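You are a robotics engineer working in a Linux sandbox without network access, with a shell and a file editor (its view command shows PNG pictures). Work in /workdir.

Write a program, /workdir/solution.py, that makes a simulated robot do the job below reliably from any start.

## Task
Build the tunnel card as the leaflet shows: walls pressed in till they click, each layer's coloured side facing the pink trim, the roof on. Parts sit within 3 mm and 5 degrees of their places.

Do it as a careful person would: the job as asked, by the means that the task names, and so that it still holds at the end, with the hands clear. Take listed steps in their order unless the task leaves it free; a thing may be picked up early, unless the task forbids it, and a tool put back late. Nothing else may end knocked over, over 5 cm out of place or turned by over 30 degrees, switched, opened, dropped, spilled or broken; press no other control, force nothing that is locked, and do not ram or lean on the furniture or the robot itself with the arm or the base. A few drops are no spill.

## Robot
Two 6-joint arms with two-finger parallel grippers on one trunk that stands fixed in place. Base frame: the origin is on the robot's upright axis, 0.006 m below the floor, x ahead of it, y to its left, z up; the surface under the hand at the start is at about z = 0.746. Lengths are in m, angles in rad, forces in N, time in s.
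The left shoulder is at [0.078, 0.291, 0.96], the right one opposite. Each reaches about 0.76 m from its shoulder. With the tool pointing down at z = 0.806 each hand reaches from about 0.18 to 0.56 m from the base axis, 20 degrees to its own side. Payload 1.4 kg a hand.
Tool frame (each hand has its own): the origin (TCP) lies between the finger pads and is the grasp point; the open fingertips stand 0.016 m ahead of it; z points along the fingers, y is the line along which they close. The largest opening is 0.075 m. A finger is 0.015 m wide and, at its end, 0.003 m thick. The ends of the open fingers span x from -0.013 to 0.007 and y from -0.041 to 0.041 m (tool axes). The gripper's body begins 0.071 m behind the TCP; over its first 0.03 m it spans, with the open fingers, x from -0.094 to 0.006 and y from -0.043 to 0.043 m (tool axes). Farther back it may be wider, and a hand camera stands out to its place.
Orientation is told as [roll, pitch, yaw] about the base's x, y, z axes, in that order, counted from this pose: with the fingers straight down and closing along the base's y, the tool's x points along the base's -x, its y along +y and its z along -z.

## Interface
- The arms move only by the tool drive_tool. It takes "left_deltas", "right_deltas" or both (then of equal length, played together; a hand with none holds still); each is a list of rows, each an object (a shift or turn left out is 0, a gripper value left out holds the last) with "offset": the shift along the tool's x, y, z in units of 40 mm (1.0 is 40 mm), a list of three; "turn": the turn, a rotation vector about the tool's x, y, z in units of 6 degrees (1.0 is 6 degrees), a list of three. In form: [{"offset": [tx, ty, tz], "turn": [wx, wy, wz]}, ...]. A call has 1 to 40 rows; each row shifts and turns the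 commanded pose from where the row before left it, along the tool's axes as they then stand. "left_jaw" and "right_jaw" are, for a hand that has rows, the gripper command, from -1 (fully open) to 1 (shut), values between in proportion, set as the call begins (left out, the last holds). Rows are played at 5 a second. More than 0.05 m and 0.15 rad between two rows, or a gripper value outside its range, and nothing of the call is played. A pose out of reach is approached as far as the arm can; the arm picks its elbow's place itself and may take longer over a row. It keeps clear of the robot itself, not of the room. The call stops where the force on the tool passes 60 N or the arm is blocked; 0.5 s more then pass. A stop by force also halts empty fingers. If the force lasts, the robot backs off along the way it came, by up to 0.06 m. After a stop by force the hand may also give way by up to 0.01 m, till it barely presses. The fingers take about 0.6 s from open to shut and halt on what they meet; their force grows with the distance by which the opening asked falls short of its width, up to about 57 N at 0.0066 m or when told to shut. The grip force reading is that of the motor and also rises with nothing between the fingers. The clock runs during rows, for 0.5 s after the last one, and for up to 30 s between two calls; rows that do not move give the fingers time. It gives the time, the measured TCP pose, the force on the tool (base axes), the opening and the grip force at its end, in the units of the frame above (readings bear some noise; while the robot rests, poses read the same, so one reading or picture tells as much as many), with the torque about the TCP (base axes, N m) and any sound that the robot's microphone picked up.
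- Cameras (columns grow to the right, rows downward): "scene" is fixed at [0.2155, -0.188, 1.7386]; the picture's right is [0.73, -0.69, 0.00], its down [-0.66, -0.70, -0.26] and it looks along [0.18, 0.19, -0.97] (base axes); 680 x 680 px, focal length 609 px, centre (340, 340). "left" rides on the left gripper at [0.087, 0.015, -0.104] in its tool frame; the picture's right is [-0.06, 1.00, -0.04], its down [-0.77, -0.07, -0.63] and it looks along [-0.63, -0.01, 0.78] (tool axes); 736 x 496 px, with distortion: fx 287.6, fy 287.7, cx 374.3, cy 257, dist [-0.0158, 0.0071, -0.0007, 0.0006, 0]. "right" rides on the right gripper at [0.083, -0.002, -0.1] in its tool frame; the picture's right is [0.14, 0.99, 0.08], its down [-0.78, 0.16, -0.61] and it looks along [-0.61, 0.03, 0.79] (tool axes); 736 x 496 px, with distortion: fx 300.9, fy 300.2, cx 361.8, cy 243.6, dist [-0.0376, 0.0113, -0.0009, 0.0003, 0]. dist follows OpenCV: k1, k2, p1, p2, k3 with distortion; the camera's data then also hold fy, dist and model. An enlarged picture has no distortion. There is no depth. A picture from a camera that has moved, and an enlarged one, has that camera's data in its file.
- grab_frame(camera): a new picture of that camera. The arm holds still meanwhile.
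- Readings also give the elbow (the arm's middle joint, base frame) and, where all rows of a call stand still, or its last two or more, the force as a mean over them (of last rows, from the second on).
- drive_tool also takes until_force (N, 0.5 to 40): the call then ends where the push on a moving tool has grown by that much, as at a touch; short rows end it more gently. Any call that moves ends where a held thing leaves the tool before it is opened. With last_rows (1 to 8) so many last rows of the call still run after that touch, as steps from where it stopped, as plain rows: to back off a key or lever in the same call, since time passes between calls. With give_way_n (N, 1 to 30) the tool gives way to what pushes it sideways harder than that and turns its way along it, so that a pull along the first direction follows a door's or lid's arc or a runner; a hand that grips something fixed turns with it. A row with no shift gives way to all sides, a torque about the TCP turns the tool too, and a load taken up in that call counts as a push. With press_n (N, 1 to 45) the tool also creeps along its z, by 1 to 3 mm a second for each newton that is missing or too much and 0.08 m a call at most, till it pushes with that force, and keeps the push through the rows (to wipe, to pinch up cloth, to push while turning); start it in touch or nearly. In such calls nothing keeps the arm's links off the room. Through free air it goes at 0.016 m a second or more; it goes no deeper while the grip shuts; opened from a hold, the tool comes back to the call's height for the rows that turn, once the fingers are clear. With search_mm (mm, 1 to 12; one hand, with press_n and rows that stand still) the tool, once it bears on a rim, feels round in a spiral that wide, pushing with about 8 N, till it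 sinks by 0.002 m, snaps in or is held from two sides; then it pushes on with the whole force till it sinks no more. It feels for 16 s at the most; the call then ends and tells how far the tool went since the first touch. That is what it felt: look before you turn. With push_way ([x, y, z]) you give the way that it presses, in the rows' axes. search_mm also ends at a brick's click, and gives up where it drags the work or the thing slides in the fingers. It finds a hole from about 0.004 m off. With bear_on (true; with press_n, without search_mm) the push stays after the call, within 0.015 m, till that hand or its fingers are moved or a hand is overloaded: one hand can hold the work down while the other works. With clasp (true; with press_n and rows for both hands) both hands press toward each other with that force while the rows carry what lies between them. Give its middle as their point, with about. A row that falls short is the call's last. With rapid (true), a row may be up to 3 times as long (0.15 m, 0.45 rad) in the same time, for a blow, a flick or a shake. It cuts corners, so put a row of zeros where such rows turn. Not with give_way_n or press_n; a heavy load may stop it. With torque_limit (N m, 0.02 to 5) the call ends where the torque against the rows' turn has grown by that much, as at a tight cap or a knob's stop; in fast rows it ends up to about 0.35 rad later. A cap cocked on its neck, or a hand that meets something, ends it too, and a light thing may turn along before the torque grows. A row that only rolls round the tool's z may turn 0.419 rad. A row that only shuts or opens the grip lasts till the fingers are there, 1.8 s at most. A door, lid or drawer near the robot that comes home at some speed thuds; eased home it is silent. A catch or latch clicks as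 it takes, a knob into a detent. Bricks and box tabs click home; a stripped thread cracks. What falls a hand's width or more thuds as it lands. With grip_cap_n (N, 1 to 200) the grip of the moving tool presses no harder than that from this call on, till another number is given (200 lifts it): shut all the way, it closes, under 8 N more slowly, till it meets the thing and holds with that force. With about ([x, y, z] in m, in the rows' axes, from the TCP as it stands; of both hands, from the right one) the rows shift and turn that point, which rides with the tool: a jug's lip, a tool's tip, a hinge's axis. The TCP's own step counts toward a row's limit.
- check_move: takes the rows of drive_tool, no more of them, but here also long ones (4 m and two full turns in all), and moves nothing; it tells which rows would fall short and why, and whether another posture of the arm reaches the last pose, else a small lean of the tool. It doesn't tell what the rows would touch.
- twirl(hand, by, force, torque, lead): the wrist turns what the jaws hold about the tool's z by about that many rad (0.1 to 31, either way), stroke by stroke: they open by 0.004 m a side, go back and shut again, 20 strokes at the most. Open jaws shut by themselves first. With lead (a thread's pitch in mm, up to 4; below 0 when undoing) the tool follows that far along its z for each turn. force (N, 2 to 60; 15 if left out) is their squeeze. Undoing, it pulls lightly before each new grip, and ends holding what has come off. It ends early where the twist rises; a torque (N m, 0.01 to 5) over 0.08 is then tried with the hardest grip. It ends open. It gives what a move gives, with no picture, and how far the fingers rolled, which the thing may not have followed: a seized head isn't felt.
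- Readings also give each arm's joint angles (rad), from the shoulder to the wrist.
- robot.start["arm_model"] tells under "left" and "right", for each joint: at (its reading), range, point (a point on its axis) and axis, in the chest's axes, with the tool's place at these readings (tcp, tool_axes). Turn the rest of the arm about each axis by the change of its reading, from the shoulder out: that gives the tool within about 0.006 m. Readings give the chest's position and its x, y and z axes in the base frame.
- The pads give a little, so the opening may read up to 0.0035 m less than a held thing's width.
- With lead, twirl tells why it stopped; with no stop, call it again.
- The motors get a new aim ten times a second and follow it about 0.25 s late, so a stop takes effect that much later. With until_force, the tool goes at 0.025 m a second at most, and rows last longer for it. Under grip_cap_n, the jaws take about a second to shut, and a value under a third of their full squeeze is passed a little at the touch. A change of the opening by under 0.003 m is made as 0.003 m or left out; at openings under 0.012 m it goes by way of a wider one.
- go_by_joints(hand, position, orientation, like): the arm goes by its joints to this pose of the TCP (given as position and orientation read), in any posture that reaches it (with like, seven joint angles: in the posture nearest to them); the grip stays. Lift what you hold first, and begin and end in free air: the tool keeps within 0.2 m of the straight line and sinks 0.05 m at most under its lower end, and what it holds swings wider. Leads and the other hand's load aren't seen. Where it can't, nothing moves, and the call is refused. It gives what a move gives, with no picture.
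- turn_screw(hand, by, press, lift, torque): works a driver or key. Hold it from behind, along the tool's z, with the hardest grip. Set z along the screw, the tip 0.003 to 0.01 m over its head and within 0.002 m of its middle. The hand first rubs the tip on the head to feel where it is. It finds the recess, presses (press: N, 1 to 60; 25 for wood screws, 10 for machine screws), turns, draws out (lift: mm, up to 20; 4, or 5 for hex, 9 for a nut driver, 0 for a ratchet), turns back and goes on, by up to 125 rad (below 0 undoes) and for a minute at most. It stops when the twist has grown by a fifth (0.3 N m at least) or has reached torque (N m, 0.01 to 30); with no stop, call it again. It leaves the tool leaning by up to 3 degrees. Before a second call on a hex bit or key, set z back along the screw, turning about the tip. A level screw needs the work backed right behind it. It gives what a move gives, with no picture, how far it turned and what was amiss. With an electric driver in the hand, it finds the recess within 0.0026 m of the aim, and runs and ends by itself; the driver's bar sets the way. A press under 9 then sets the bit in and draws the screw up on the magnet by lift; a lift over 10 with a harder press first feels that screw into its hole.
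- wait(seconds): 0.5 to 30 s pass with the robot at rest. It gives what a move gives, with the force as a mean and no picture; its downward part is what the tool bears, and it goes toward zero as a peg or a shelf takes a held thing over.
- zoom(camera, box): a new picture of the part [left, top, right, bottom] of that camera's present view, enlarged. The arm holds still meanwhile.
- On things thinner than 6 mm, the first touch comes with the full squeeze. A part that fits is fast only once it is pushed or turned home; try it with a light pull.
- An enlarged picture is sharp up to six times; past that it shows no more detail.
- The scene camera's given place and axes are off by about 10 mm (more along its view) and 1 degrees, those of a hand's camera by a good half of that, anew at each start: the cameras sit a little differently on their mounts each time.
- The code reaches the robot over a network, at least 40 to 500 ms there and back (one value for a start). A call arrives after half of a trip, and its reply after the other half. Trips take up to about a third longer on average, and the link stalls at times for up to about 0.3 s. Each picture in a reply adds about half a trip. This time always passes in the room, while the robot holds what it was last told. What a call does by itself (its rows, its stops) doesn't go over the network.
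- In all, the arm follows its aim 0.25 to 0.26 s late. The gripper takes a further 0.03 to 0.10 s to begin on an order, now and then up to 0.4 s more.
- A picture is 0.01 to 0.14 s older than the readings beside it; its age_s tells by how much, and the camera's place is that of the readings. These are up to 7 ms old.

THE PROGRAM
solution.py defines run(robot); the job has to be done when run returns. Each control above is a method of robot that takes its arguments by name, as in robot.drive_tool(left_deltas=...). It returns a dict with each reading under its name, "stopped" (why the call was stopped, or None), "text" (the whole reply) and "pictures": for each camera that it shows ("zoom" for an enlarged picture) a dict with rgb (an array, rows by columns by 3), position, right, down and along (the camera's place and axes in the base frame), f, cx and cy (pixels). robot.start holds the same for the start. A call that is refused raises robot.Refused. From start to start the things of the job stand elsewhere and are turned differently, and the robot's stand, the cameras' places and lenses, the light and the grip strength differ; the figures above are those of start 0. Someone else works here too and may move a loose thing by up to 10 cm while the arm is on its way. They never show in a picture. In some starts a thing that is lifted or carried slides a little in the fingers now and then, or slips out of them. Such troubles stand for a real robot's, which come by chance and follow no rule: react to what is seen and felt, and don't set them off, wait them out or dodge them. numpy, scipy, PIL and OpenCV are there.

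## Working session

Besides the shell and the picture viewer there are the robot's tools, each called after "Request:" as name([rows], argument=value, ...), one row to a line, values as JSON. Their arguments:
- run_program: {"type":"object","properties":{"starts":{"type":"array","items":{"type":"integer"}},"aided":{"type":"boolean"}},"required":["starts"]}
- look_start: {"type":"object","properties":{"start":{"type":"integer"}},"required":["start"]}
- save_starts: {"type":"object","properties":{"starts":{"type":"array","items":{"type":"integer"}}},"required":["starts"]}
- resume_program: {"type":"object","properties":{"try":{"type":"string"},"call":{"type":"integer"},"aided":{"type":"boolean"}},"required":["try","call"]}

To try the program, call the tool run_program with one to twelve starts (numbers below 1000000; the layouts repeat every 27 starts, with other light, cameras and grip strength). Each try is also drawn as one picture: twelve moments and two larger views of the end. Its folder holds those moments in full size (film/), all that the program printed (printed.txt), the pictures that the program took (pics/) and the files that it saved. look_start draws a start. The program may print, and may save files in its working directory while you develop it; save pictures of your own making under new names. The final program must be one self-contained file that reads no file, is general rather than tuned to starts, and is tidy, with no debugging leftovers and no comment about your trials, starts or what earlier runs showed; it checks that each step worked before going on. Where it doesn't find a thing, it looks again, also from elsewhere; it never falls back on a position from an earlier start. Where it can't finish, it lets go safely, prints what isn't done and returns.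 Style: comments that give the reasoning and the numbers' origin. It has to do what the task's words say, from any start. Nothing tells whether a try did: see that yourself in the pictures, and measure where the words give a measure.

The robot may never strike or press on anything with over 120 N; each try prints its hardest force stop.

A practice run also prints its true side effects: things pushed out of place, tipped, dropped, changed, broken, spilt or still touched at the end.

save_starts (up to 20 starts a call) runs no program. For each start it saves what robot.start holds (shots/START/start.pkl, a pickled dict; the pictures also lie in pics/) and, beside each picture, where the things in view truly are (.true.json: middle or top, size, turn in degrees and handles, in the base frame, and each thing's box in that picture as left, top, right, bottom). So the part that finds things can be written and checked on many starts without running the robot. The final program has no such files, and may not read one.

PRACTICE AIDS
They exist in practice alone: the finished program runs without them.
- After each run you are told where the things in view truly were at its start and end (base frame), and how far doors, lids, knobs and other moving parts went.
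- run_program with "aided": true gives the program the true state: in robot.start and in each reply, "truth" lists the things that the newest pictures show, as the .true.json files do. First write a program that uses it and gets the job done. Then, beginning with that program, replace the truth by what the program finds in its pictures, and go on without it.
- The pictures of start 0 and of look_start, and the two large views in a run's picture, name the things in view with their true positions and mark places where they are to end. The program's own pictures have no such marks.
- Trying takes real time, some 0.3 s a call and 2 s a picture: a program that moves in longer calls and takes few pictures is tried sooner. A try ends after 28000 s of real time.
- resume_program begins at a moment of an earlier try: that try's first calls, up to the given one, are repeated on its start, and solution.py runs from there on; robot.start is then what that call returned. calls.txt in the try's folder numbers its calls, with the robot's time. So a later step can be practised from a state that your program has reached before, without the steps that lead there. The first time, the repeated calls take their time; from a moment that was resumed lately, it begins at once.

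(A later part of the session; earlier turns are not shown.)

View /workdir/m.png

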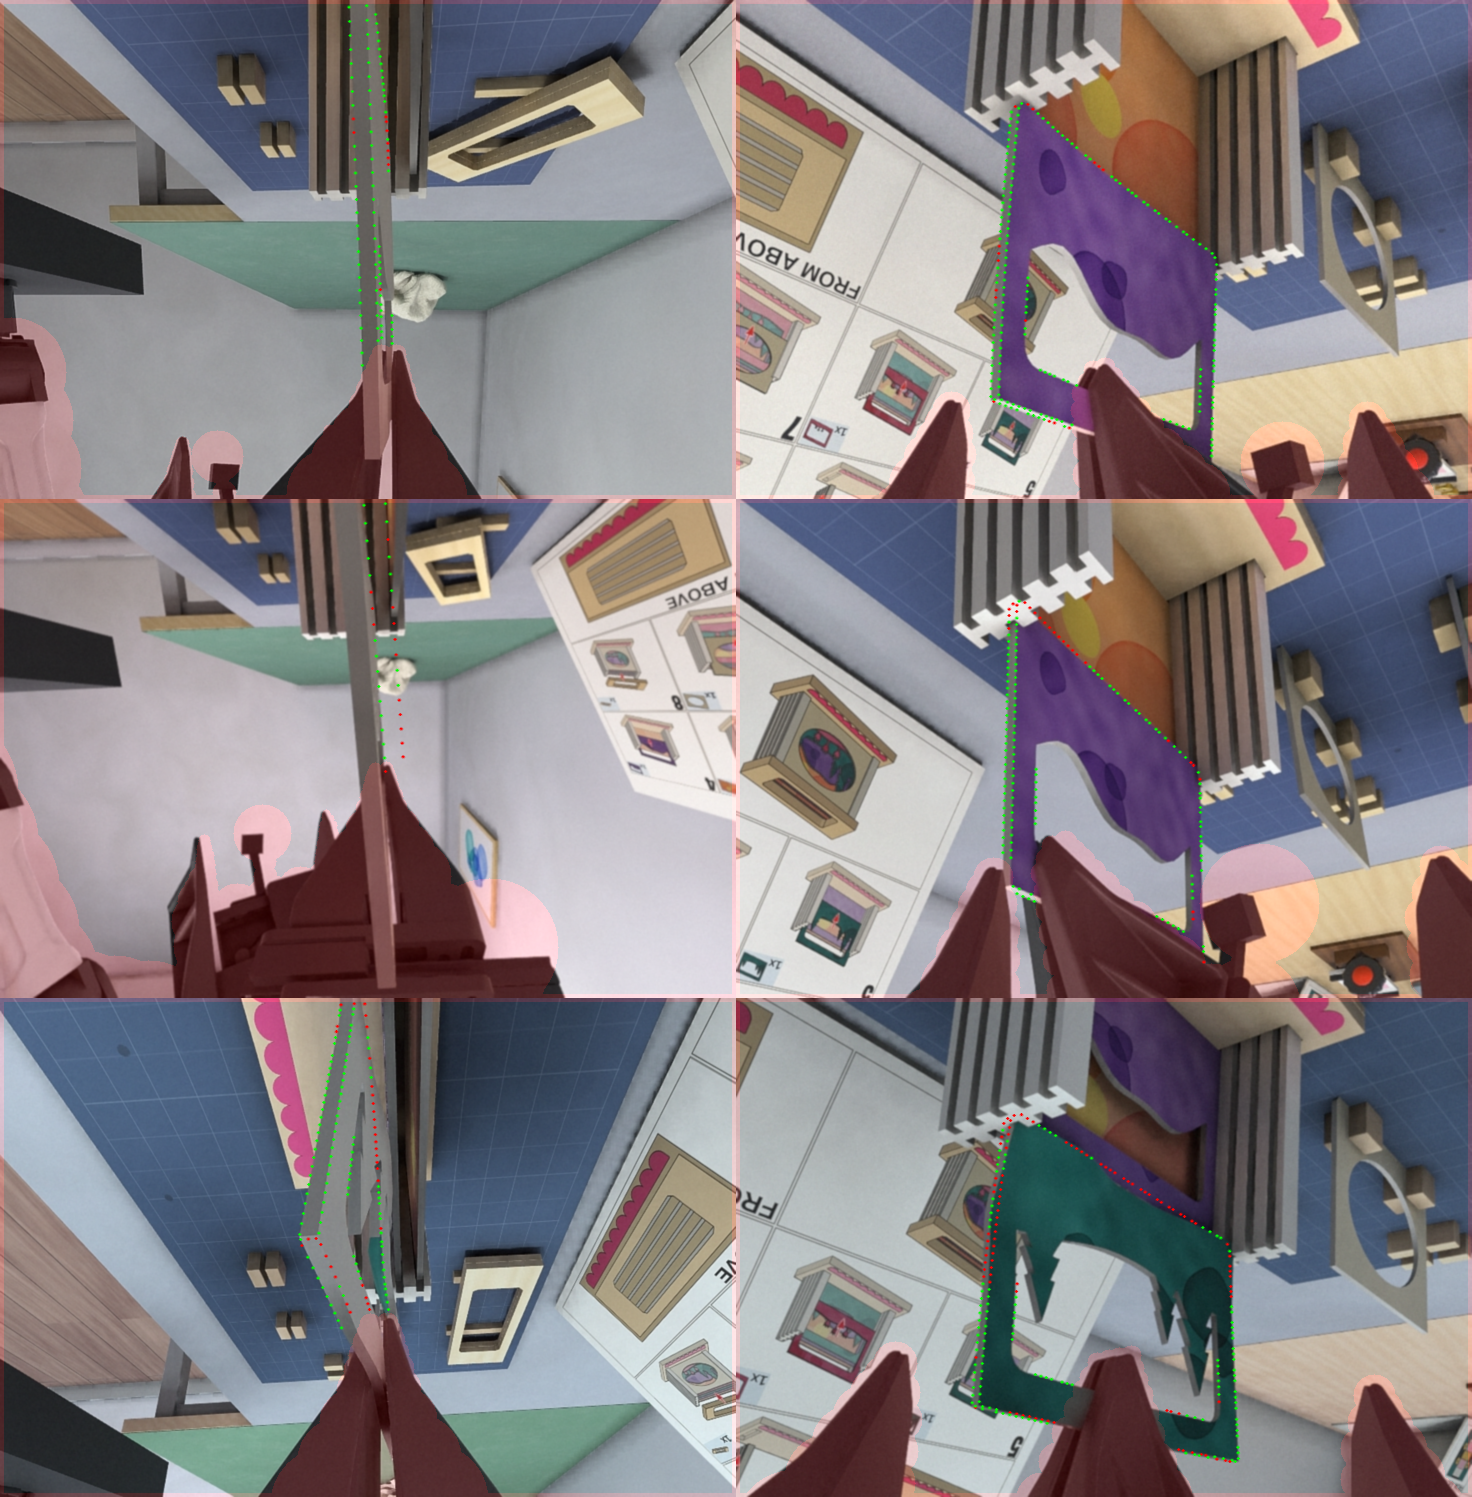

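```bash
cd /workdir && ls && wc -l src/*.py && cat src/i_job.py
```

```text
build.py
cal.pkl
cal2.pkl
dev
lg.sh
m.png
m2.png
m3.png
m4.png
mont.py
old
pics
runs
shots
sl.sh
solution.py
src
src_013
src_018
src_030
src_039
src_047
src_055
start0
tab.py
tab.txt
   70 src/a_base.py
   45 src/b_shapes.py
  131 src/c_kit.py
  341 src/d_vision.py
  225 src/e_arm.py
  238 src/f_cell.py
  181 src/g_find.py
  112 src/h_plan.py
  437 src/i_job.py
 1780 total


# ---------------------------------------------------------------------------------------------
# Handling the parts
# ---------------------------------------------------------------------------------------------

def hold(arm, part, grasp):
    """Note that the fingers have shut on the part, which squares it between them."""
    slip = step_between(part.T @ grasp.T, arm.tool()) * [1, 0, 1, 0, 1, 0]
    arm.held, arm.grasp, arm.grip = part, grasp, inverse(stepped(grasp.T, slip))
    part.T, part.arm = arm.tool() @ arm.grip, arm


def gripping(arm):
    """The pads give, so the opening reads up to a millimetre or two less than the part is wide."""
    width = arm.grasp.width * arm.cell.scale
    return max(width - 3.5, 0.9) < arm.opening() < width + 2


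def check_hold(arm):
    if not gripping(arm):
        raise Trouble(f"the {arm.held.name} is not in the fingers")


def close_in(arm, T):
    """From the approach, bring the open fingers round a thing and shut them."""
    arm.move(shifted(T, 0.6 * (approach(T) - T)[:3, 3]), T, pace=8)
    arm.settle(T)
    if abs(step_between(T, arm.tool())[1]) > 3 or arm.pushed():
        arm.move(approach(T), pace=8)
        raise Trouble(f"the {arm.name} hand does not get to its grasp")
    arm.set_jaws(0)
    LOG('closed', arm.opening(), SIX(inverse(T) @ arm.tool()))  # DEV


def take(cell, part, arm, grasp, P):
    """Take the part, which lies at P, and lift it clear of its stand."""
    part.T = P
    cell.travel(arm, approach(P @ grasp.T), gape(grasp))
    if not still_there(cell, part, [cell.glance(arm)]):
        raise Trouble(f"the {part.name} has been moved")
    T = part.T @ grasp.T
    close_in(arm, T)
    hold(arm, part, grasp)
    arm.move(shifted(T, LIFT * UP), pace=6)
    # The board is loose, and would be dragged along by a part that has jammed in it.
    if (arm.tool() - T)[2, 3] < LIFT / 2 and cell.state[arm.name + "_force"][2] < -5:
        arm.move(T, pace=6)
        let_go(arm)
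        raise Trouble(f"the {part.name} sticks in its stand")
    check_hold(arm)


def draw_nearer(cell, arm):
    """Draw the arm's end of the board nearer by the empty stand of its wall. With 40 mm there,
    no corner of the board goes as far as 5 cm."""
    x, y = WALL_STANDS[cell.arms.index(arm)]
    T = min((pose((x - 13.5, y, 21), pointing(tilt, 0)) for tilt in range(0, 50, 10)),
            key=lambda T: effort(cell, arm, [T, approach(T)], 53) + T[2, 2] * 5)
    park(cell, cell.other(arm))
    cell.travel(arm, approach(T), 53)
    cell.glance(arm)
    close_in(arm, T)
    cell.drawn = True
    # The wrist gives by centimetres before the board slides, so the pull grows bit by bit.
    for _ in range(15):
        step = step_between(arm.tool(), shifted(T, (-40, 0, 0)))
        if (T - arm.tool())[0, 3] < 36:
            arm.move(stepped(arm.tool(), step * min(12 / np.linalg.norm(step), 1)), pace=5, nudge=True)
            LOG('  draw', SIX(inverse(T) @ arm.tool()), cell.state[arm.name + '_force'], arm.opening())  # DEV
    arm.move(arm.tool(), pace=5)
    arm.set_jaws(53)
    # Till it is seen again, the board is taken to have turned about its other end.
    pivot, turn = pose((0, -y, 0)), UP * (arm.tool() - T)[0, 3] / (2 * y)
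    arm.move(shifted(arm.tool(), 30 * UP), shifted(arm.tool(), 60 * UP), pace=8)
    cell.stand = turned(pivot, turn) @ inverse(pivot) @ cell.stand
    look_around(cell)


def let_go(arm):
    """Open a little, draw the fingers off and open wide."""
    arm.held = None
    arm.set_jaws(min(arm.grasp.width + 8, 75))
    arm.move(shifted(arm.tool(), 12 * UP), approach(arm.tool()), pace=8)


def watch(cell, arm, views):
    """Measure in pictures from both hands where the held part and the tunnel are."""
    part, pictures = arm.held, list(views.values())
    check_hold(arm)
    measure_tunnel(cell, pictures)
    # A held part stays flat against the pads, but it can slide and swivel between them.
    hold(arm, part, arm.grasp)
    for mm, degrees, searches in ((4, 2, 2), (7, 4, 5), (14, 10, 10)):
        part.expect(arm.tool() @ arm.grip, (mm, 0.5, mm), (0.5, degrees, 0.5), inverse(arm.grip))
        if locate(part, pictures, cell.bodies(), cell.random, 0.72, searches) > 0.66:
            break
    found = refine(cell, pictures, part)
    for each, view in views.items():
        cell.pin(each, view.T)
    if part.kind == "layer" and found < 0.88:
        found, part.T = best([(found - 0.08, part.T), find_foot(cell, arm, pictures)])
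    LOG('watch', part.name, found, SIX(inverse(mouth(cell, part)) @ part.T), 'slid', SIX(inverse(arm.tool() @ arm.grip) @ part.T), 'base', SIX(cell.base.T)[[0, 1, 5]])  # DEV
    SNAP('watch ' + part.name, pictures, cell.bodies())  # DEV
    return found > 0.58


def find_foot(cell, arm, views):
    """A layer that has buckled stays bent by some degrees, each side by itself. Then its pose is
    taken from the corners of its foot, beginning with the one that both cameras see."""
    flat = arm.tool() @ arm.grip
    others = [body for body in cell.bodies() if body is not arm.held]
    near = 1 if carry(inverse(flat), arm.camera()[:3, 3])[1] > 0 else -1
    shift, tips, shares = np.zeros(3), {}, []
    for side, mm in ((near, (4, 1, 1.5)), (-near, (4, 0.3, 1))):
        corner = Body(flat, corner_shape(side), "corner")
        corner.expect(flat @ pose(shift + (0, side * LAYER_WIDTH / 2, 0)), mm, (0.5, 4, 3))
        shares.append(locate(corner, views, others + [corner], cell.random, 0.82, 8))
        shift = step_between(corner.expected, corner.T)[:3] * [0, 1, 1]
        tips[side] = carry(inverse(flat), corner.T[:3, 3])
    turn = np.cross((0, 1, 0), unit(tips[1] - tips[-1]))
    return min(shares), flat @ pose((tips[1] + tips[-1]) / 2, turn)


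def close_ups(cell, part):
    """Enlarged pictures of the part and what is under it, from hands that have moved
    little since they last saw the board."""
    zone = carry(part.T, np.r_[part.shape.hull, part.shape.hull - 22 * UP])
    views = {arm: cell.photograph(arm.name, arm.camera(), zone) for arm in cell.arms}
    for arm, view in views.items():
        view.expect(view.T, 0.7, 0.25)
        fit([view], cell.bodies(), [cell.board, cell.base, *cell.built()[:2]], [view])
        cell.pin(arm, view.T)
    return views


def remeasure_grip(cell, arm, glances=None):
    if not (glances and watch(cell, arm, glances) or watch(cell, arm, close_ups(cell, arm.held))):
        raise Trouble(f"the {arm.held.name} is not to be seen in the fingers")
    arm.grip = inverse(arm.tool()) @ arm.held.T


def hand_over(cell, giver, place, grasp):
    part, taker = giver.held, cell.other(giver)
    cell.travel(giver, place @ inverse(giver.grip))
    view = look_from(cell, taker, carry(place, 50 * UP), 300, 35, -55 * taker.side)
    remeasure_grip(cell, giver, {taker: view, giver: cell.glance(giver)})
    T = part.T @ grasp.T
    cell.travel(taker, approach(T), gape(grasp))
    cell.glance(taker)
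    close_in(taker, T)
    hold(taker, part, grasp)
    check_hold(taker)
    let_go(giver)
    check_hold(taker)
    park(cell, giver)
    return taker


def mouth(cell, part):
    """The pose at which the part's foot is just about to enter its slot, grooves or pockets."""
    return shifted(cell.seat(part), part.rim * UP)


def steer(arm, goal, down, gain, pace=4):
    """Lower the held part, and take away a share of its error beside the goal's upright line.
    Gives its new step from the goal."""
    off = step_between(goal, arm.tool() @ arm.grip)
    off = np.r_[off[:2] * (1 - gain), off[2] - down, off[3:] * (1 - gain)]
    arm.move(stepped(goal, off) @ inverse(arm.grip), pace=pace, nudge=True)
    check_hold(arm)
    return step_between(goal, arm.held.T)


def foot_errors(part, off):
    """How far a small step takes each point of the part's foot."""
    return off[:3] + np.cross(off[3:], part.shape.hull[part.shape.hull[:, 2] == 0])


def entered(cell, part):
    """Whether all of the part's foot lies below the rim, and in the right opening."""
    errors = foot_errors(part, step_between(mouth(cell, part), part.T))
    return errors[:, 2].max() < -2 and np.abs(errors[:, :2]).max() < 3


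def peck(arm, goal):
    """Lower the part in small steps, steering it over its opening. The joints stick and slip by
    about as much as the parts have play, so it may land on the rim. Then it lags behind or,
    if it is a layer, bows and skids aside, and the push is taken off it again."""
    part, waited = arm.held, 0
    off = step_between(goal, part.T)
    aim = off[2]
    while off[2] > (-6 if part.kind == "layer" else -3.5):
        miss = (np.abs(foot_errors(part, off)).max(0)[:2] / part.play).max()
        wait = miss > 1 + max(off[2] - 2, 0) and off[2] > 0.8 and waited < 5
        down = 0 if wait else max(1.6, off[2] - 4)
        off = steer(arm, goal, down, 0.7 if off[2] > 0.3 else 0.2)
        aim, waited = off[2] if off[2] > 1.2 else aim - down, waited + wait
        LOG('  peck', round(aim, 1), off / [1, 1, 1, DEG, DEG, DEG], arm.cell.state[arm.name + '_force'])  # DEV
        if (aim < -3 and off[2] - aim > 3.5) or (off[2] < 0 and abs(off[0]) > 2.3) \
                or arm.cell.state[arm.name + "_force"][2] > 9:
            return arm.move(shifted(goal, (off[2] + 1) * UP) @ inverse(arm.grip), pace=4)


def thread(cell, arm):
    """Bring the held part over its place and start it in. After a miss it is lifted off again:
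    rubbing it about on the rim would only drag the loose base along."""
    part, observer = arm.held, cell.other(arm)

    def over(height):
        return shifted(mouth(cell, part), height * UP) @ inverse(arm.grip)

    for _ in range(3):
        height = next((h for h in (28, 22) if arm.joints_for(over(h))[1] > 3), 16)
        cell.travel(arm, over(height))
        check_hold(arm)
        target = mouth(cell, part)[:3, 3] * [1, 1, 0.8] + 15 * UP
        view = look_from(cell, observer, target, 280, 35, 55 * arm.side)
        remeasure_grip(cell, arm, {observer: view, arm: cell.glance(arm)})
        if np.linalg.norm(step_between(mouth(cell, part), part.T)[:2]) < 15:
            break
        park(cell, observer)
    for attempt in range(12):
        arm.move(over(7), pace=5)
        remeasure_grip(cell, arm)
        # If the pictures mislead by a few tenths, aiming a little beside the mark makes up for it.
        scatter = cell.random.normal(size=6) * min(attempt, 6) * [0.08, 0.08, 0, 0, 0, 0.001]
        peck(arm, stepped(mouth(cell, part), scatter))
        if entered(cell, part) and watch(cell, arm, close_ups(cell, part)) and entered(cell, part):
            LOG('IN', part.name, attempt)  # DEV
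            return
        arm.move(shifted(arm.tool(), 8 * UP), pace=5, nudge=True)
    raise Trouble(f"the {part.name} did not go in")


def press(cell, arm, part, T):
    """With the tool stopped at T, push ever harder: a wall till it clicks (push fits take 38 N at
    most), a layer lightly. If the fingers slide or the part gives way, that is the end of it."""
    force, clicks, strayed = 0, cell.clicks, 0
    while cell.clicks == clicks and force < (45 if part.kind == "wall" else 6) and strayed < 12:
        force += 3
        strayed = arm.bear_down(T, part.T[:3, 3] if arm.held else carry(T, 16 * UP),
                                (force - 1.5, force))
        LOG('  press', force, strayed, cell.state[arm.name + '_force'])  # DEV
    arm.bear_down(T, T[:3, 3], np.linspace(force, 0, 8)[1:])
    part.clicked |= cell.clicks > clicks
    LOG('PRESSED', part.name, force, strayed, cell.clicks - clicks)  # DEV


def push_on_top(cell, arm, part):
    """Press a part that the fingers can't hold well enough with their shut tips."""
    T = part.T @ arm.grasp.T
    while cell.clearance(arm, T, 0) < 0:
        T = shifted(T, UP)
    cell.travel(arm, shifted(T, 12 * UP), 0)
    arm.settle(shifted(T, 3 * UP))
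    press(cell, arm, part, shifted(T, (cell.seat(part) - part.T)[2, 3] * UP))
    arm.move(shifted(T, 12 * UP), approach(T), pace=8)


def loosen(cell, arm, part, guide):
    """A layer that has caught and cocked jams like a drawer, and pushing only buckles it. So it is
    taken again, raised a little and set straight; then let go, or first guided past that spot."""
    T = part.T @ arm.grasp.T
    cell.travel(arm, approach(T), gape(arm.grasp))
    close_in(arm, T)
    hold(arm, part, arm.grasp)
    if gripping(arm):
        height = min(step_between(cell.seat(part), part.T)[2], part.rim - 12)
        goal = stepped(shifted(cell.seat(part), height * UP),
                       cell.random.normal(size=6) * [0.3, 0.5, 0, 0.003, 0, 0.003])
        arm.move(shifted(goal, 6 * UP) @ inverse(arm.grip), pace=3, nudge=True)
        steer(arm, goal, 0, 0.7)
        if guide:
            peck(arm, goal)
    LOG('LOOSEN', part.name, SIX(inverse(cell.seat(part)) @ part.T))  # DEV
    let_go(arm)


def find_top(cell, part, views):
    """Look for the middle of a layer's top edge at the height of its seat. The layer may be bowed
    by some 3 mm there; with its ends in the grooves, that takes it half as far from its place."""
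    top, shares = Body(part.T, top_shape(), "top"), []
    bodies = [body for body in cell.bodies() if body is not part] + [top]
    for x in (-3, -1.5, 0, 1.5, 3):
        top.expect(cell.seat(part) @ pose((x, 0, LAYER_HEIGHT)), (0.5, 0.01, 0.2), (0.1, 0.1, 2))
        shares.append(locate(top, views, bodies, cell.random))
        if shares[-1] == max(shares): DEV['bow'] = step_between(cell.seat(part), top.T)[0]  # DEV
    LOG('BOW', part.name, DEV['bow'], max(shares))  # DEV
    return max(shares)


def find_at_seat(cell, part):
    """Look for a part that was let go, at its seat and all along its way there."""
    glances = [cell.glance(arm) for arm in cell.arms]
    part.T = cell.seat(part)
    measure_tunnel(cell, glances)
    views = []
    for part.T in (cell.seat(part), mouth(cell, part)):
        views += close_ups(cell, part).values()
        results = []
        for height in range(0, part.rim + 4, 8):
            # The less of it is in, the more it can lean. At its seat, fewer of its edges stand out.
            part.expect(shifted(cell.seat(part), height * UP), (0.7, 0.7, 2.5), 0.7 + height / part.rim)
            found = locate(part, views, cell.bodies(), cell.random)
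            results.append((found + 0.05 * (height == 0), part.T))
        part.expect(best(results)[1], 1, 1)
        found = refine(cell, views, part)
        LOG('  scan', np.array([r[0] for r in results]))  # DEV
        if found > 0.78:
            break
    # A bowed layer matches a flat one badly, or one that stands a little too high.
    if part.kind == "layer" and (found < 0.55 or step_between(cell.seat(part), part.T)[2] < 8):
        if find_top(cell, part, views) > 0.72:
            found, part.T = 1, cell.seat(part)
    LOG('PLACED', part.name, found, SIX(inverse(cell.base.T @ part.place) @ part.T), 'base', SIX(cell.base.T)[[0, 1, 5]])  # DEV
    SNAP('placed ' + part.name, views, cell.bodies())  # DEV
    return found > 0.55


def send_home(cell, part):
    """See that a part that is started in has gone all the way, and help it if it has not."""
    for attempt in range(15):
        if not find_at_seat(cell, part) or not entered(cell, part):
            raise Trouble(f"the {part.name} is not in its place")
        arm, height = part.arm, step_between(cell.seat(part), part.T)[2]
        # Half the 3 mm that are allowed is aimed at, and a little more is settled for later.
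        leeway = min(1.5 + 0.15 * attempt, 2.5)
        # A click may go unheard, but it also shows: before it, a wall stands 1.4 mm higher.
        if height < (0.6 if part.kind == "wall" and not part.clicked else leeway):
            part.placed = True
            return
        elif part.kind == "roof":
            break
        elif part.kind == "layer" and \
                cell.clearance(arm, part.T @ arm.grasp.T, 23, ignore=[part]) > 1:
            loosen(cell, arm, part, guide=attempt % 3 > 0)
        else:
            push_on_top(cell, arm, part)
    raise Trouble(f"the {part.name} does not go home")


def install(cell, part):
    """Take the part from wherever it is now and build it in."""
    held = any(arm.held for arm in cell.arms)
    if not held and (part.kind == "roof" or not entered(cell, part)):
        cost, way, handover = plan(cell, part)
        # So high a cost means that the arm would be within 8 mm of its full stretch.
        if cost > 11 - part.setbacks and part.T[0, 3] > 50 and part.kind != "wall" and not cell.drawn:
            draw_nearer(cell, cell.arms[int(part.T[1, 3] < 0)])
            cost, way, handover = plan(cell, part)
        if way is None:
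            raise Trouble(f"the {part.name} can't be taken where it is")
        park(cell, cell.other(way[0]))
        take(cell, part, *way)
        if handover:
            hand_over(cell, part.arm, *handover)
    arm = part.arm
    if arm.held:
        thread(cell, arm)
        # A layer rubs and catches as long as the stiff hand holds it; let go, it slides down.
        if part.kind != "layer":
            press(cell, arm, part, shifted(cell.seat(part), UP) @ inverse(arm.grip))
        let_go(arm)
    send_home(cell, part)


def recover(cell, part):
    """After a mishap: get the hands clear and see where the part is now."""
    part.setbacks += 1
    for arm in cell.arms:
        if arm.held and (arm is not part.arm or not gripping(arm) or entered(cell, part)):
            let_go(arm)
    if any(arm.held for arm in cell.arms):
        part.arm.move(shifted(part.arm.tool(), 12 * UP), pace=6)
        return park(cell, cell.other(part.arm))
    cell.robot.grab_frame(camera="scene")  # DEV
    for arm in cell.arms:
        park(cell, arm)
    if np.linalg.norm(step_between(cell.seat(part), part.T)[:2]) < 20:
        for arm in cell.arms:
            look_from(cell, arm, carry(cell.base.T, 80 * UP), 300, 35, -55 * arm.side)
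        if find_at_seat(cell, part):
            return
        for arm in cell.arms:
            park(cell, arm)
    seek(cell, part)


def set_down(cell, arm):
    """Put the held part on the nearest free spot of the board."""
    part = arm.held
    spots = [shifted(levelled(part.T), (x, y, 4) - part.T[:3, 3] * [1, 1, 0])
             for x, y in product(range(-120, 121, 20), range(-280, 281, 20))]
    for spot in sorted(spots, key=lambda spot: np.linalg.norm((spot - part.T)[:3, 3])):
        T = spot @ inverse(arm.grip)
        if effort(cell, arm, [T], 75, grip=(part, arm.grip)) < 10:
            cell.travel(arm, T)
            arm.move(shifted(T, -4 * UP), pace=2)
            break
    let_go(arm)


def persist(cell, task, *arguments, remedy=None):
    """Do a task, five times at the most, with a remedy after each mishap. Tells whether it worked."""
    for attempt in range(5):
        try:
            if attempt and remedy:
                remedy(cell, *arguments)
            task(cell, *arguments)
            return True
        except (Trouble, cell.robot.Refused) as trouble:
            LOG('TROUBLE', trouble)  # DEV
            print(f"Setback: {trouble}.")
    return False


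def build(cell):
    done = persist(cell, survey) and all(
        persist(cell, install, part, remedy=recover) for part in cell.parts if not part.placed)
    for arm in sorted(cell.arms, key=lambda arm: arm.held is not None):
        if arm.held and not persist(cell, set_down, arm):
            persist(cell, lambda _: let_go(arm))
        persist(cell, park, arm)
    if done:
        print("The tunnel card is built.")
    else:
        print("Not built in:", ", ".join(part.name for part in cell.parts if not part.placed))


def run(robot):
    robot = Spy(robot)  # DEV
    cell = Cell(robot)
    DEV['cell'] = cell  # DEV
    try: return build(cell)  # DEV
    except Exception: LOG(traceback.format_exc()); return print(traceback.format_exc()[-200:])  # DEV
    build(cell)
```

```bash
cd /workdir && cat src/d_vision.py
```

```text
# ---------------------------------------------------------------------------------------------
# Seeing. The parts' edges are laid over the pictures and the poses of parts and cameras are
# adjusted till they agree. The board is the reference, so no reading of the arms enters.
# ---------------------------------------------------------------------------------------------

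WIDE, NARROW = (9, 6, 4, 2.5, 1.5), (4, 2.5, 1.5)       # how far (px) edges are sought, in turn


def best(results):
    return max(results, key=lambda result: result[0])


def rigid(y, z):
    """Lists, for each way in which a body bends, how far (mm) it takes a point along x."""
    return []


class Body:
    """Something with a pose on the board, and with what is expected of that pose."""

    def __init__(self, T, shape=None, name=""):
        self.shape, self.name = shape, name
        self.expect(T, 5, 3)

    def expect(self, T, mm, degrees, pivot=np.eye(4), bends=rigid):
        """Start from T, which may be off by so much along and about the body's own axes, or
        those of a pivot on it. The slack's columns are these six steps and the likely bends."""
        self.T = self.expected = T
        self.bends, self.bend = bends, np.zeros(len(bends(0, 0)))
        sizes = np.r_[np.broadcast_to(mm, 3), np.broadcast_to(degrees, 3) * DEG]
        self.slack = block_diag(motion(pivot, np.zeros(3)) * sizes, np.eye(len(self.bend)))

    def bending(self, points):
        return np.reshape(self.bends(*points.T[1:]), (len(self.bend), len(points))).T

    def bent(self, points):
        return points + np.outer(self.bending(points) @ self.bend, (1, 0, 0))


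class View(Body):
    """A picture, freed of its distortion, and its camera's pose (x right, y down, z ahead)."""

    def __init__(self, T, data):
        super().__init__(T)
        rgb, self.f = data["rgb"], np.array([data["f"], data.get("fy", data["f"])])
        self.centre = np.array([data["cx"], data["cy"]]) - 0.5      # counted from pixel middles
        self.size = np.array(rgb.shape[1::-1])
        self.usable = np.zeros(rgb.shape[:2], np.uint8)
        self.usable[4:-4, 4:-4] = 1
        if data.get("dist") is not None:
            K = np.diag([*self.f, 1.0])
            K[:2, 2] = self.centre
            u, v = cv2.initUndistortRectifyMap(K, np.array(data["dist"], float), None, K,
                                               tuple(self.size), cv2.CV_32F)
            rgb = cv2.remap(rgb, u, v, cv2.INTER_CUBIC, borderMode=cv2.BORDER_REPLICATE)
            self.usable &= cv2.remap(self.usable, u, v, cv2.INTER_NEAREST)
        self.rgb = cv2.GaussianBlur(rgb.astype(np.float32), (0, 0), 0.6)
        self.edge_maps, self.sure = {}, False       # sure: the board has been made out in it
        self.src = data.get("src")  # DEV

    def project(self, p):
        return p[..., :2] / np.maximum(p[..., 2:], 5) * self.f + self.centre

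    def pixel(self, uv):
        """Row and column; what lies outside falls on the rim, which is never usable."""
        uv = np.clip(uv + 0.5, 0, self.size - 1).astype(np.intp)
        return uv[..., 1], uv[..., 0]

    def cover(self, centres, radii):
        """Leave out where these balls are seen: the robot is in the way there."""
        centres = carry(inverse(self.T), centres)
        ahead = centres[:, 2] > radii + 15
        centres, radii = centres[ahead], radii[ahead]
        sizes = self.f[0] * (radii + 2) * np.linalg.norm(centres, axis=1) / centres[:, 2] ** 2
        for (u, v), size in zip(self.project(centres), sizes):
            cv2.circle(self.usable, (int(u), int(v)), int(size), 0, -1)

    def edge_map(self, blur):
        """For eight directions, how near each pixel is to a clear edge across that direction."""
        if blur not in self.edge_maps:
            smooth = cv2.GaussianBlur(self.rgb, (0, 0), 0.8)
            gx, gy = (cv2.Sobel(smooth, cv2.CV_32F, *d, scale=1 / 8) for d in ((1, 0), (0, 1)))
            a, b = (gx * gx - gy * gy).sum(2), (2 * gx * gy).sum(2)
            power = np.hypot(a, b)
            layers = []
            for angle in np.arange(8) * np.pi / 4:
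                along = np.maximum((a * np.cos(angle) + b * np.sin(angle)) / (power + 60), 0)
                near = cv2.dilate(np.float32(along ** 2 * self.usable), np.ones((blur | 1,) * 2))
                layers.append(cv2.GaussianBlur(near, (0, 0), blur / 2))
            layers = np.stack(layers, 2)
            self.edge_maps[blur] = (layers - 0.5 * layers.mean(2, keepdims=True)) \
                * self.usable[..., None]
        return self.edge_maps[blur]


def hidden(points, eye, bodies):
    """Which points (board axes) have one of the bodies between them and the eye."""
    ray = unit(eye - points)
    result = np.zeros(len(points), bool)
    for body in bodies:
        p = carry(inverse(body.T), points)[:, None]
        d = 1 / (ray @ body.T[:3, :3] + 1e-9)[:, None]
        a = (body.shape.boxes[:, :3] + 0.05 - p) * d
        b = (body.shape.boxes[:, 3:] - 0.05 - p) * d
        enter, leave = np.minimum(a, b).max(2), np.maximum(a, b).min(2)
        short = enter < np.linalg.norm(eye - points, axis=1)[:, None]
        result |= ((enter < leave) & (leave > 0) & short).any(1)
    return result


def edge_points(body, view, bodies, gap=7):
    """Points every few pixels on the body's visible edges: place in the body's axes, the
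    edge's normal in the picture, and the edge's number."""
    e = body.shape.edges
    M = inverse(view.T) @ body.T
    eye = inverse(M)[:3, 3]
    run = e[:, 3:6] - e[:, :3]
    length = np.linalg.norm(run, axis=1)
    # Points are laid densely in space and then thinned to even gaps in the picture.
    count = np.ceil(length / np.clip(length / 40, 0.6, 2.5)).astype(int)
    which = np.repeat(np.arange(len(e)), count)
    first = np.cumsum(count) - count
    dp = (run / count[:, None])[which]
    p = e[which, :3] + dp * (np.arange(len(which)) - first[which] + 0.5)[:, None]
    pc = carry(M, p)
    uv = view.project(pc)
    duv = view.project(carry(M, p + dp / 2)) - view.project(carry(M, p - dp / 2))
    pixels = np.minimum(np.linalg.norm(duv, axis=1), 50)
    gone = np.cumsum(pixels)
    gone -= (gone - pixels)[first][which]
    left = gone[first + count - 1][which] - gone
    gaps = gap * (1 + 1.5 * e[which, 12:].any(1))
    keep = np.floor((gone - left) / 2 / gaps) > np.floor(((gone - left) / 2 - pixels) / gaps)
    keep &= (np.minimum(gone - pixels / 2, left + pixels / 2) > 1.5) & (pc[:, 2] > 20)
    keep &= view.usable[view.pixel(uv)] > 0
    p, uv, normal, which = p[keep], uv[keep], unit(duv[keep, ::-1] * [1, -1]), which[keep]
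    sight = unit(eye - p)
    keep = np.maximum((sight * e[which, 6:9]).sum(1), (sight * e[which, 9:12]).sum(1)) > 0.03
    apart = view.project(carry(M, p + e[which, 13:] * [1, 0, 0])) - uv
    keep &= (e[which, 13] == 0) | (np.abs((apart * normal).sum(1)) > 2)
    keep[keep] = ~hidden(carry(body.T, p[keep]), view.T[:3, 3], bodies)
    return p[keep], normal[keep], which[keep]


def find_edges(view, uv, normal, line, reach):
    """How far along its normal the picture's edge lies from each point, and how clear it is."""
    s = np.arange(-reach - 4, reach + 4.1, 0.5)
    along = normal[:, ::-1] * [-1, 1]
    profile = 0
    for side in (-1.3, 0, 1.3):
        at = uv + along * side * (1 + line[:, None])
        at = np.float32(at[:, None] + normal[:, None] * s[:, None])
        profile += cv2.remap(view.rgb, at[..., 0], at[..., 1], cv2.INTER_CUBIC,
                             borderMode=cv2.BORDER_REPLICATE) / 3
    # An edge is a step in colour; a grid line is brighter than both its sides.
    step = np.linalg.norm(profile[:, 6:-2] - profile[:, 2:-6], axis=2) / 2
    grey = profile.mean(2)
    ridge = 2 * (grey[:, 4:-4] - (grey[:, :-8] + grey[:, 8:]) / 2)
    ridge = np.where(np.abs(grey[:, :-8] - grey[:, 8:]) < 20, ridge, 0)
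    strength, s = np.where(line[:, None] > 0, ridge, step), s[5:-5]
    before, here, after = strength[:, :-2], strength[:, 1:-1], strength[:, 2:]
    clear = np.maximum(here, 0) ** 2 / (here ** 2 + 8 ** 2)
    merit = (here >= before) * (here > after) * clear * np.maximum(here, 0) ** 0.3
    peak = np.arange(len(uv)), (merit * np.exp(-(s / reach) ** 2)).argmax(1)
    before, here, after = before[peak], here[peak], after[peak]
    shift = s[peak[1]] + 0.25 * (after - before) / np.maximum(2 * here - before - after, 1e-3)
    return shift, clear[peak] * (merit[peak] > 0)


def slopes(body, view, points):
    """Where these points lie in the picture, and how far (px) a step of the body or of the
    camera moves them across their edges."""
    p, normal = body.bent(points[0]), points[1]
    M = inverse(view.T) @ body.T
    pc = carry(M, p)
    g = normal * view.f / pc[:, 2:]
    g = np.c_[g, -(g * pc[:, :2]).sum(1) / pc[:, 2]]
    gb = g @ M[:3, :3]
    return (view.project(pc), np.c_[gb, np.cross(p, gb), gb[:, :1] * body.bending(p)],
            -np.c_[g, np.cross(pc, g)])


def importance(by_body, slack):
    """Weights for edge points, larger for the few that alone fix some direction of the pose."""
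    J = by_body @ slack
    leverage = (J @ np.linalg.inv(J.T @ J + 100 * np.eye(len(slack))) * J).sum(1)
    return 0.5 + 0.5 * leverage * len(J) / (leverage.sum() + 1e-9)


def fit(views, bodies, matched, free, reaches=(6, 4, 2.5, 1.5)):
    """Adjust the poses of the free bodies and views till the edges of the matched bodies lie
    on those in the pictures. Gives, for each matched body, the share of its edges found."""
    ends = np.cumsum([len(b.slack) for b in free])
    slot = {b: slice(end - len(b.slack), end) for b, end in zip(free, ends)}
    hold = block_diag(*(np.linalg.inv(b.slack @ b.slack.T) for b in free))
    for reach in reaches:
        groups = [(b, v, edge_points(b, v, bodies)) for b in matched for v in views]
        groups = [group for group in groups if len(group[2][0])]
        if not groups:
            return dict.fromkeys([*matched, "all"], 0.0)
        for _ in range(2):
            columns, own = [], {b: [b.slack[:0]] for b in matched}
            for body, view, points in groups:
                uv, by_body, by_view = slopes(body, view, points)
                line = body.shape.edges[points[2], 12]
                rows = np.zeros((len(uv), len(hold)))
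                for thing, change in ((body, by_body), (view, by_view)):
                    if thing in slot:
                        rows[:, slot[thing]] = change
                columns.append((rows, np.where(line, -1, matched.index(body)),
                                *find_edges(view, uv, points[1], line, reach)))
                own[body].append(by_body[line == 0])
            J, owner, shift, clear = map(np.concatenate, zip(*columns))
            back = np.concatenate([np.r_[step_between(b.T, b.expected), -b.bend] for b in free])
            step = np.zeros(len(hold))
            # Far-off matches lose their say. Neighbouring points err alike, so each one is
            # counted as good to a pixel only.
            for width in np.array([1, 0.7, 0.5, 0.4, 0.4]) * reach:
                weight = clear / (1 + ((shift - J @ step) / width) ** 2) ** 2
                step = np.linalg.solve(J.T @ (J * weight[:, None]) + hold,
                                       J.T @ (weight * shift) + hold @ back)
            for body in free:
                body.T = stepped(body.T, step[slot[body]][:6])
                body.bend = body.bend + step[slot[body]][6:]
    found = (np.abs(shift - J @ step) < 1) & (clear > 0.3)
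    shares = {"all": found[owner >= 0].sum() / ((owner >= 0).sum() + 20)}
    for i, body in enumerate(matched):
        weight = importance(np.vstack(own[body]), body.slack)
        shares[body] = weight @ found[owner == i] / (weight.sum() + 5)
    return shares


def colours(view):
    """Hue (degrees) and saturation (0 to 1) of each pixel."""
    hsv = cv2.cvtColor(cv2.GaussianBlur(view.rgb, (0, 0), 1) + 4, cv2.COLOR_RGB2HSV)
    return hsv[..., 0], hsv[..., 1]


def place_by_colour(view, bodies, mm, degrees, random):
    """A first rough pose of a camera that may be far off: try many poses of the board, keep
    those that lay its blue top and pink trim best on these colours, and narrow in on them."""
    hue, saturation = colours(view)
    blue = (np.abs(hue - 224) < 24) * np.clip((saturation - 0.17) / 0.1, 0, 1)
    pink = (np.abs((hue + 20) % 360 - 180) > 155) * np.clip((saturation - 0.25) / 0.15, 0, 1)
    maps = np.float32(np.dstack([2 * blue - 1, 2 * pink - 1]) * view.usable[..., None])
    x, y = (g.ravel() for g in np.meshgrid(np.arange(-175, 176, 17.5), np.arange(-385, 386, 17.5)))
    on_board = (np.abs(x) < 150) & (np.abs(y) < 360)
    on_base = (np.abs(x - 2) < 42) & (np.abs(y) < 78)
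    tops = np.r_[bodies[0].shape.boxes, bodies[1].shape.boxes]
    tops = np.c_[(tops[:, :2] + tops[:, 3:5]) / 2, tops[:, 5]]
    trim = [(-31, y, 12) for y in range(-63, 64, 7)]
    points = np.r_[np.c_[x, y, 12 * on_base], tops, trim]
    # The base, the holders and the trim are small but they alone fix the board's long axis.
    weight = np.r_[np.where(on_base, -3, 2 * on_board - 1), [-2] * len(tops), [3] * len(trim)]
    channel = np.r_[[0] * (len(x) + len(tops)), [1] * len(trim)]
    start, mean = inverse(view.T), np.zeros(6)
    spread = np.diag(np.r_[np.broadcast_to(mm, 3), np.broadcast_to(degrees, 3) * DEG] ** 2)
    for blur in (9, 7, 5, 4, 3, 3, 2, 2, 2, 1.5, 1.5, 1.5):
        seen = ~hidden(points, view.T[:3, 3], bodies)
        steps = random.multivariate_normal(mean, spread, 3000 if blur > 6 else 700)
        turns = start[:3, :3] @ Rotation.from_rotvec(steps[:, 3:]).as_matrix()
        p = points[seen] @ turns.transpose(0, 2, 1) + carry(start, steps[:, :3])[:, None]
        value = cv2.GaussianBlur(maps, (0, 0), blur)[(*view.pixel(view.project(p)),
                                                      channel[seen])]
        good = steps[np.argsort(value @ weight[seen])[-40:]]
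        spread = 1.5 * np.cov(good.T) + 0.2 * np.outer(good.mean(0) - mean, good.mean(0) - mean)
        mean = good.mean(0)
        view.T = inverse(stepped(start, mean))


def edge_scores(body, views, bodies, poses, blur, bends=np.zeros((1, 0)), most=140):
    """How well the body's edges, as now visible, would lie on edges at each of these poses."""
    total, count = np.zeros(len(poses)), 20
    for view in views:
        points = edge_points(body, view, bodies, gap=4)
        weight = np.cumsum(importance(slopes(body, view, points)[1], body.slack))
        chosen = np.searchsorted(weight, np.arange(0, len(weight) - 0.5, max(len(weight) / most, 1)))
        p, normal = points[0][chosen], points[1][chosen]
        way = np.rint(np.arctan2(normal[:, 1], normal[:, 0]) / np.pi * 8).astype(int) % 8
        M = np.float32(inverse(view.T) @ poses)
        at = np.float32(p) @ M[:, :3, :3].transpose(0, 2, 1) + M[:, None, :3, 3]
        if bends.size:
            at += np.float32(bends @ body.bending(p).T)[..., None] * M[:, None, :3, 0]
        total += view.edge_map(blur)[(*view.pixel(view.project(at)), way)].sum(1)
        count += len(p)
    return total / count


def search(body, views, bodies, random, blurs=(8, 6, 4, 3, 2, 2)):
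    """Move the body to where its edges fit best within its slack: for errors too large for fit."""
    mean, spread = np.zeros(len(body.slack)), body.slack @ body.slack.T
    body.T = body.expected
    for blur in blurs:
        steps = random.multivariate_normal(mean, spread, 1500)
        poses = np.tile(np.eye(4), (len(steps), 1, 1))
        poses[:, :3, :3] = Rotation.from_rotvec(steps[:, 3:6]).as_matrix()
        poses[:, :3, 3] = steps[:, :3]
        score = edge_scores(body, views, bodies, body.expected @ poses, blur, steps[:, 6:])
        score -= 0.002 * (np.linalg.solve(body.slack, steps.T) ** 2).sum(0)
        good = steps[np.argsort(score)[-40:]]
        mean, spread = good.mean(0), 1.7 * np.cov(good.T)
        body.T, body.bend = stepped(body.expected, good[-1, :6]), good[-1, 6:]


def locate(body, views, bodies, random, enough=0.8, searches=2):
    """Fit a body where it is expected; if that leaves edges unexplained, search round it too."""
    results = [(fit(views, bodies, [body], [body], NARROW)[body], body.T, body.bend)]
    for blurs in [(3, 2, 2)] + [(6, 4, 3, 2, 2)] * (searches - 1):
        if best(results)[0] < enough:
            search(body, views, bodies, random, blurs)
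            results.append((fit(views, bodies, [body], [body], NARROW)[body], body.T, body.bend))
    found, body.T, body.bend = best(results)
    LOG('  locate', body.name, np.array([r[0] for r in results]), SIX(body.T), SIX(inverse(body.expected) @ body.T))  # DEV
    return found


def hunt(body, views, bodies, starts, shifts):
    """Look for a body at each of these poses, moved by each of these shifts."""
    leads, results = [], []
    for T in starts:
        body.expect(T, 3, 3)
        poses = np.tile(T, (len(shifts), 1, 1))
        poses[:, :3, 3] += shifts
        score = edge_scores(body, views, bodies, poses, 3)
        leads.append((score.max(), poses[score.argmax()]))
    for score, T in sorted(leads, key=lambda lead: -lead[0])[:5]:
        body.expect(T, 3, 3)
        results.append((fit(views, bodies, [body], [body], NARROW)[body], body.T))
        LOG('  hunt', body.name, score, results[-1][0], SIX(body.T))  # DEV
    found, body.T = best(results)
    return found


def all_round(poses, radius, degrees):
    """Starts and shifts for a hunt on level ground round these poses."""
    marks, fine = np.arange(-(radius // 50), radius // 50 + 1) * 50, np.arange(-24, 25, 3.0)
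    return ([shifted(turned(T, yaw * DEG * UP), (x, y, 0))
             for T, x, y, yaw in product(poses, marks, marks, range(-degrees, degrees + 1, 6))],
            list(product(fine, fine, [0])))
```

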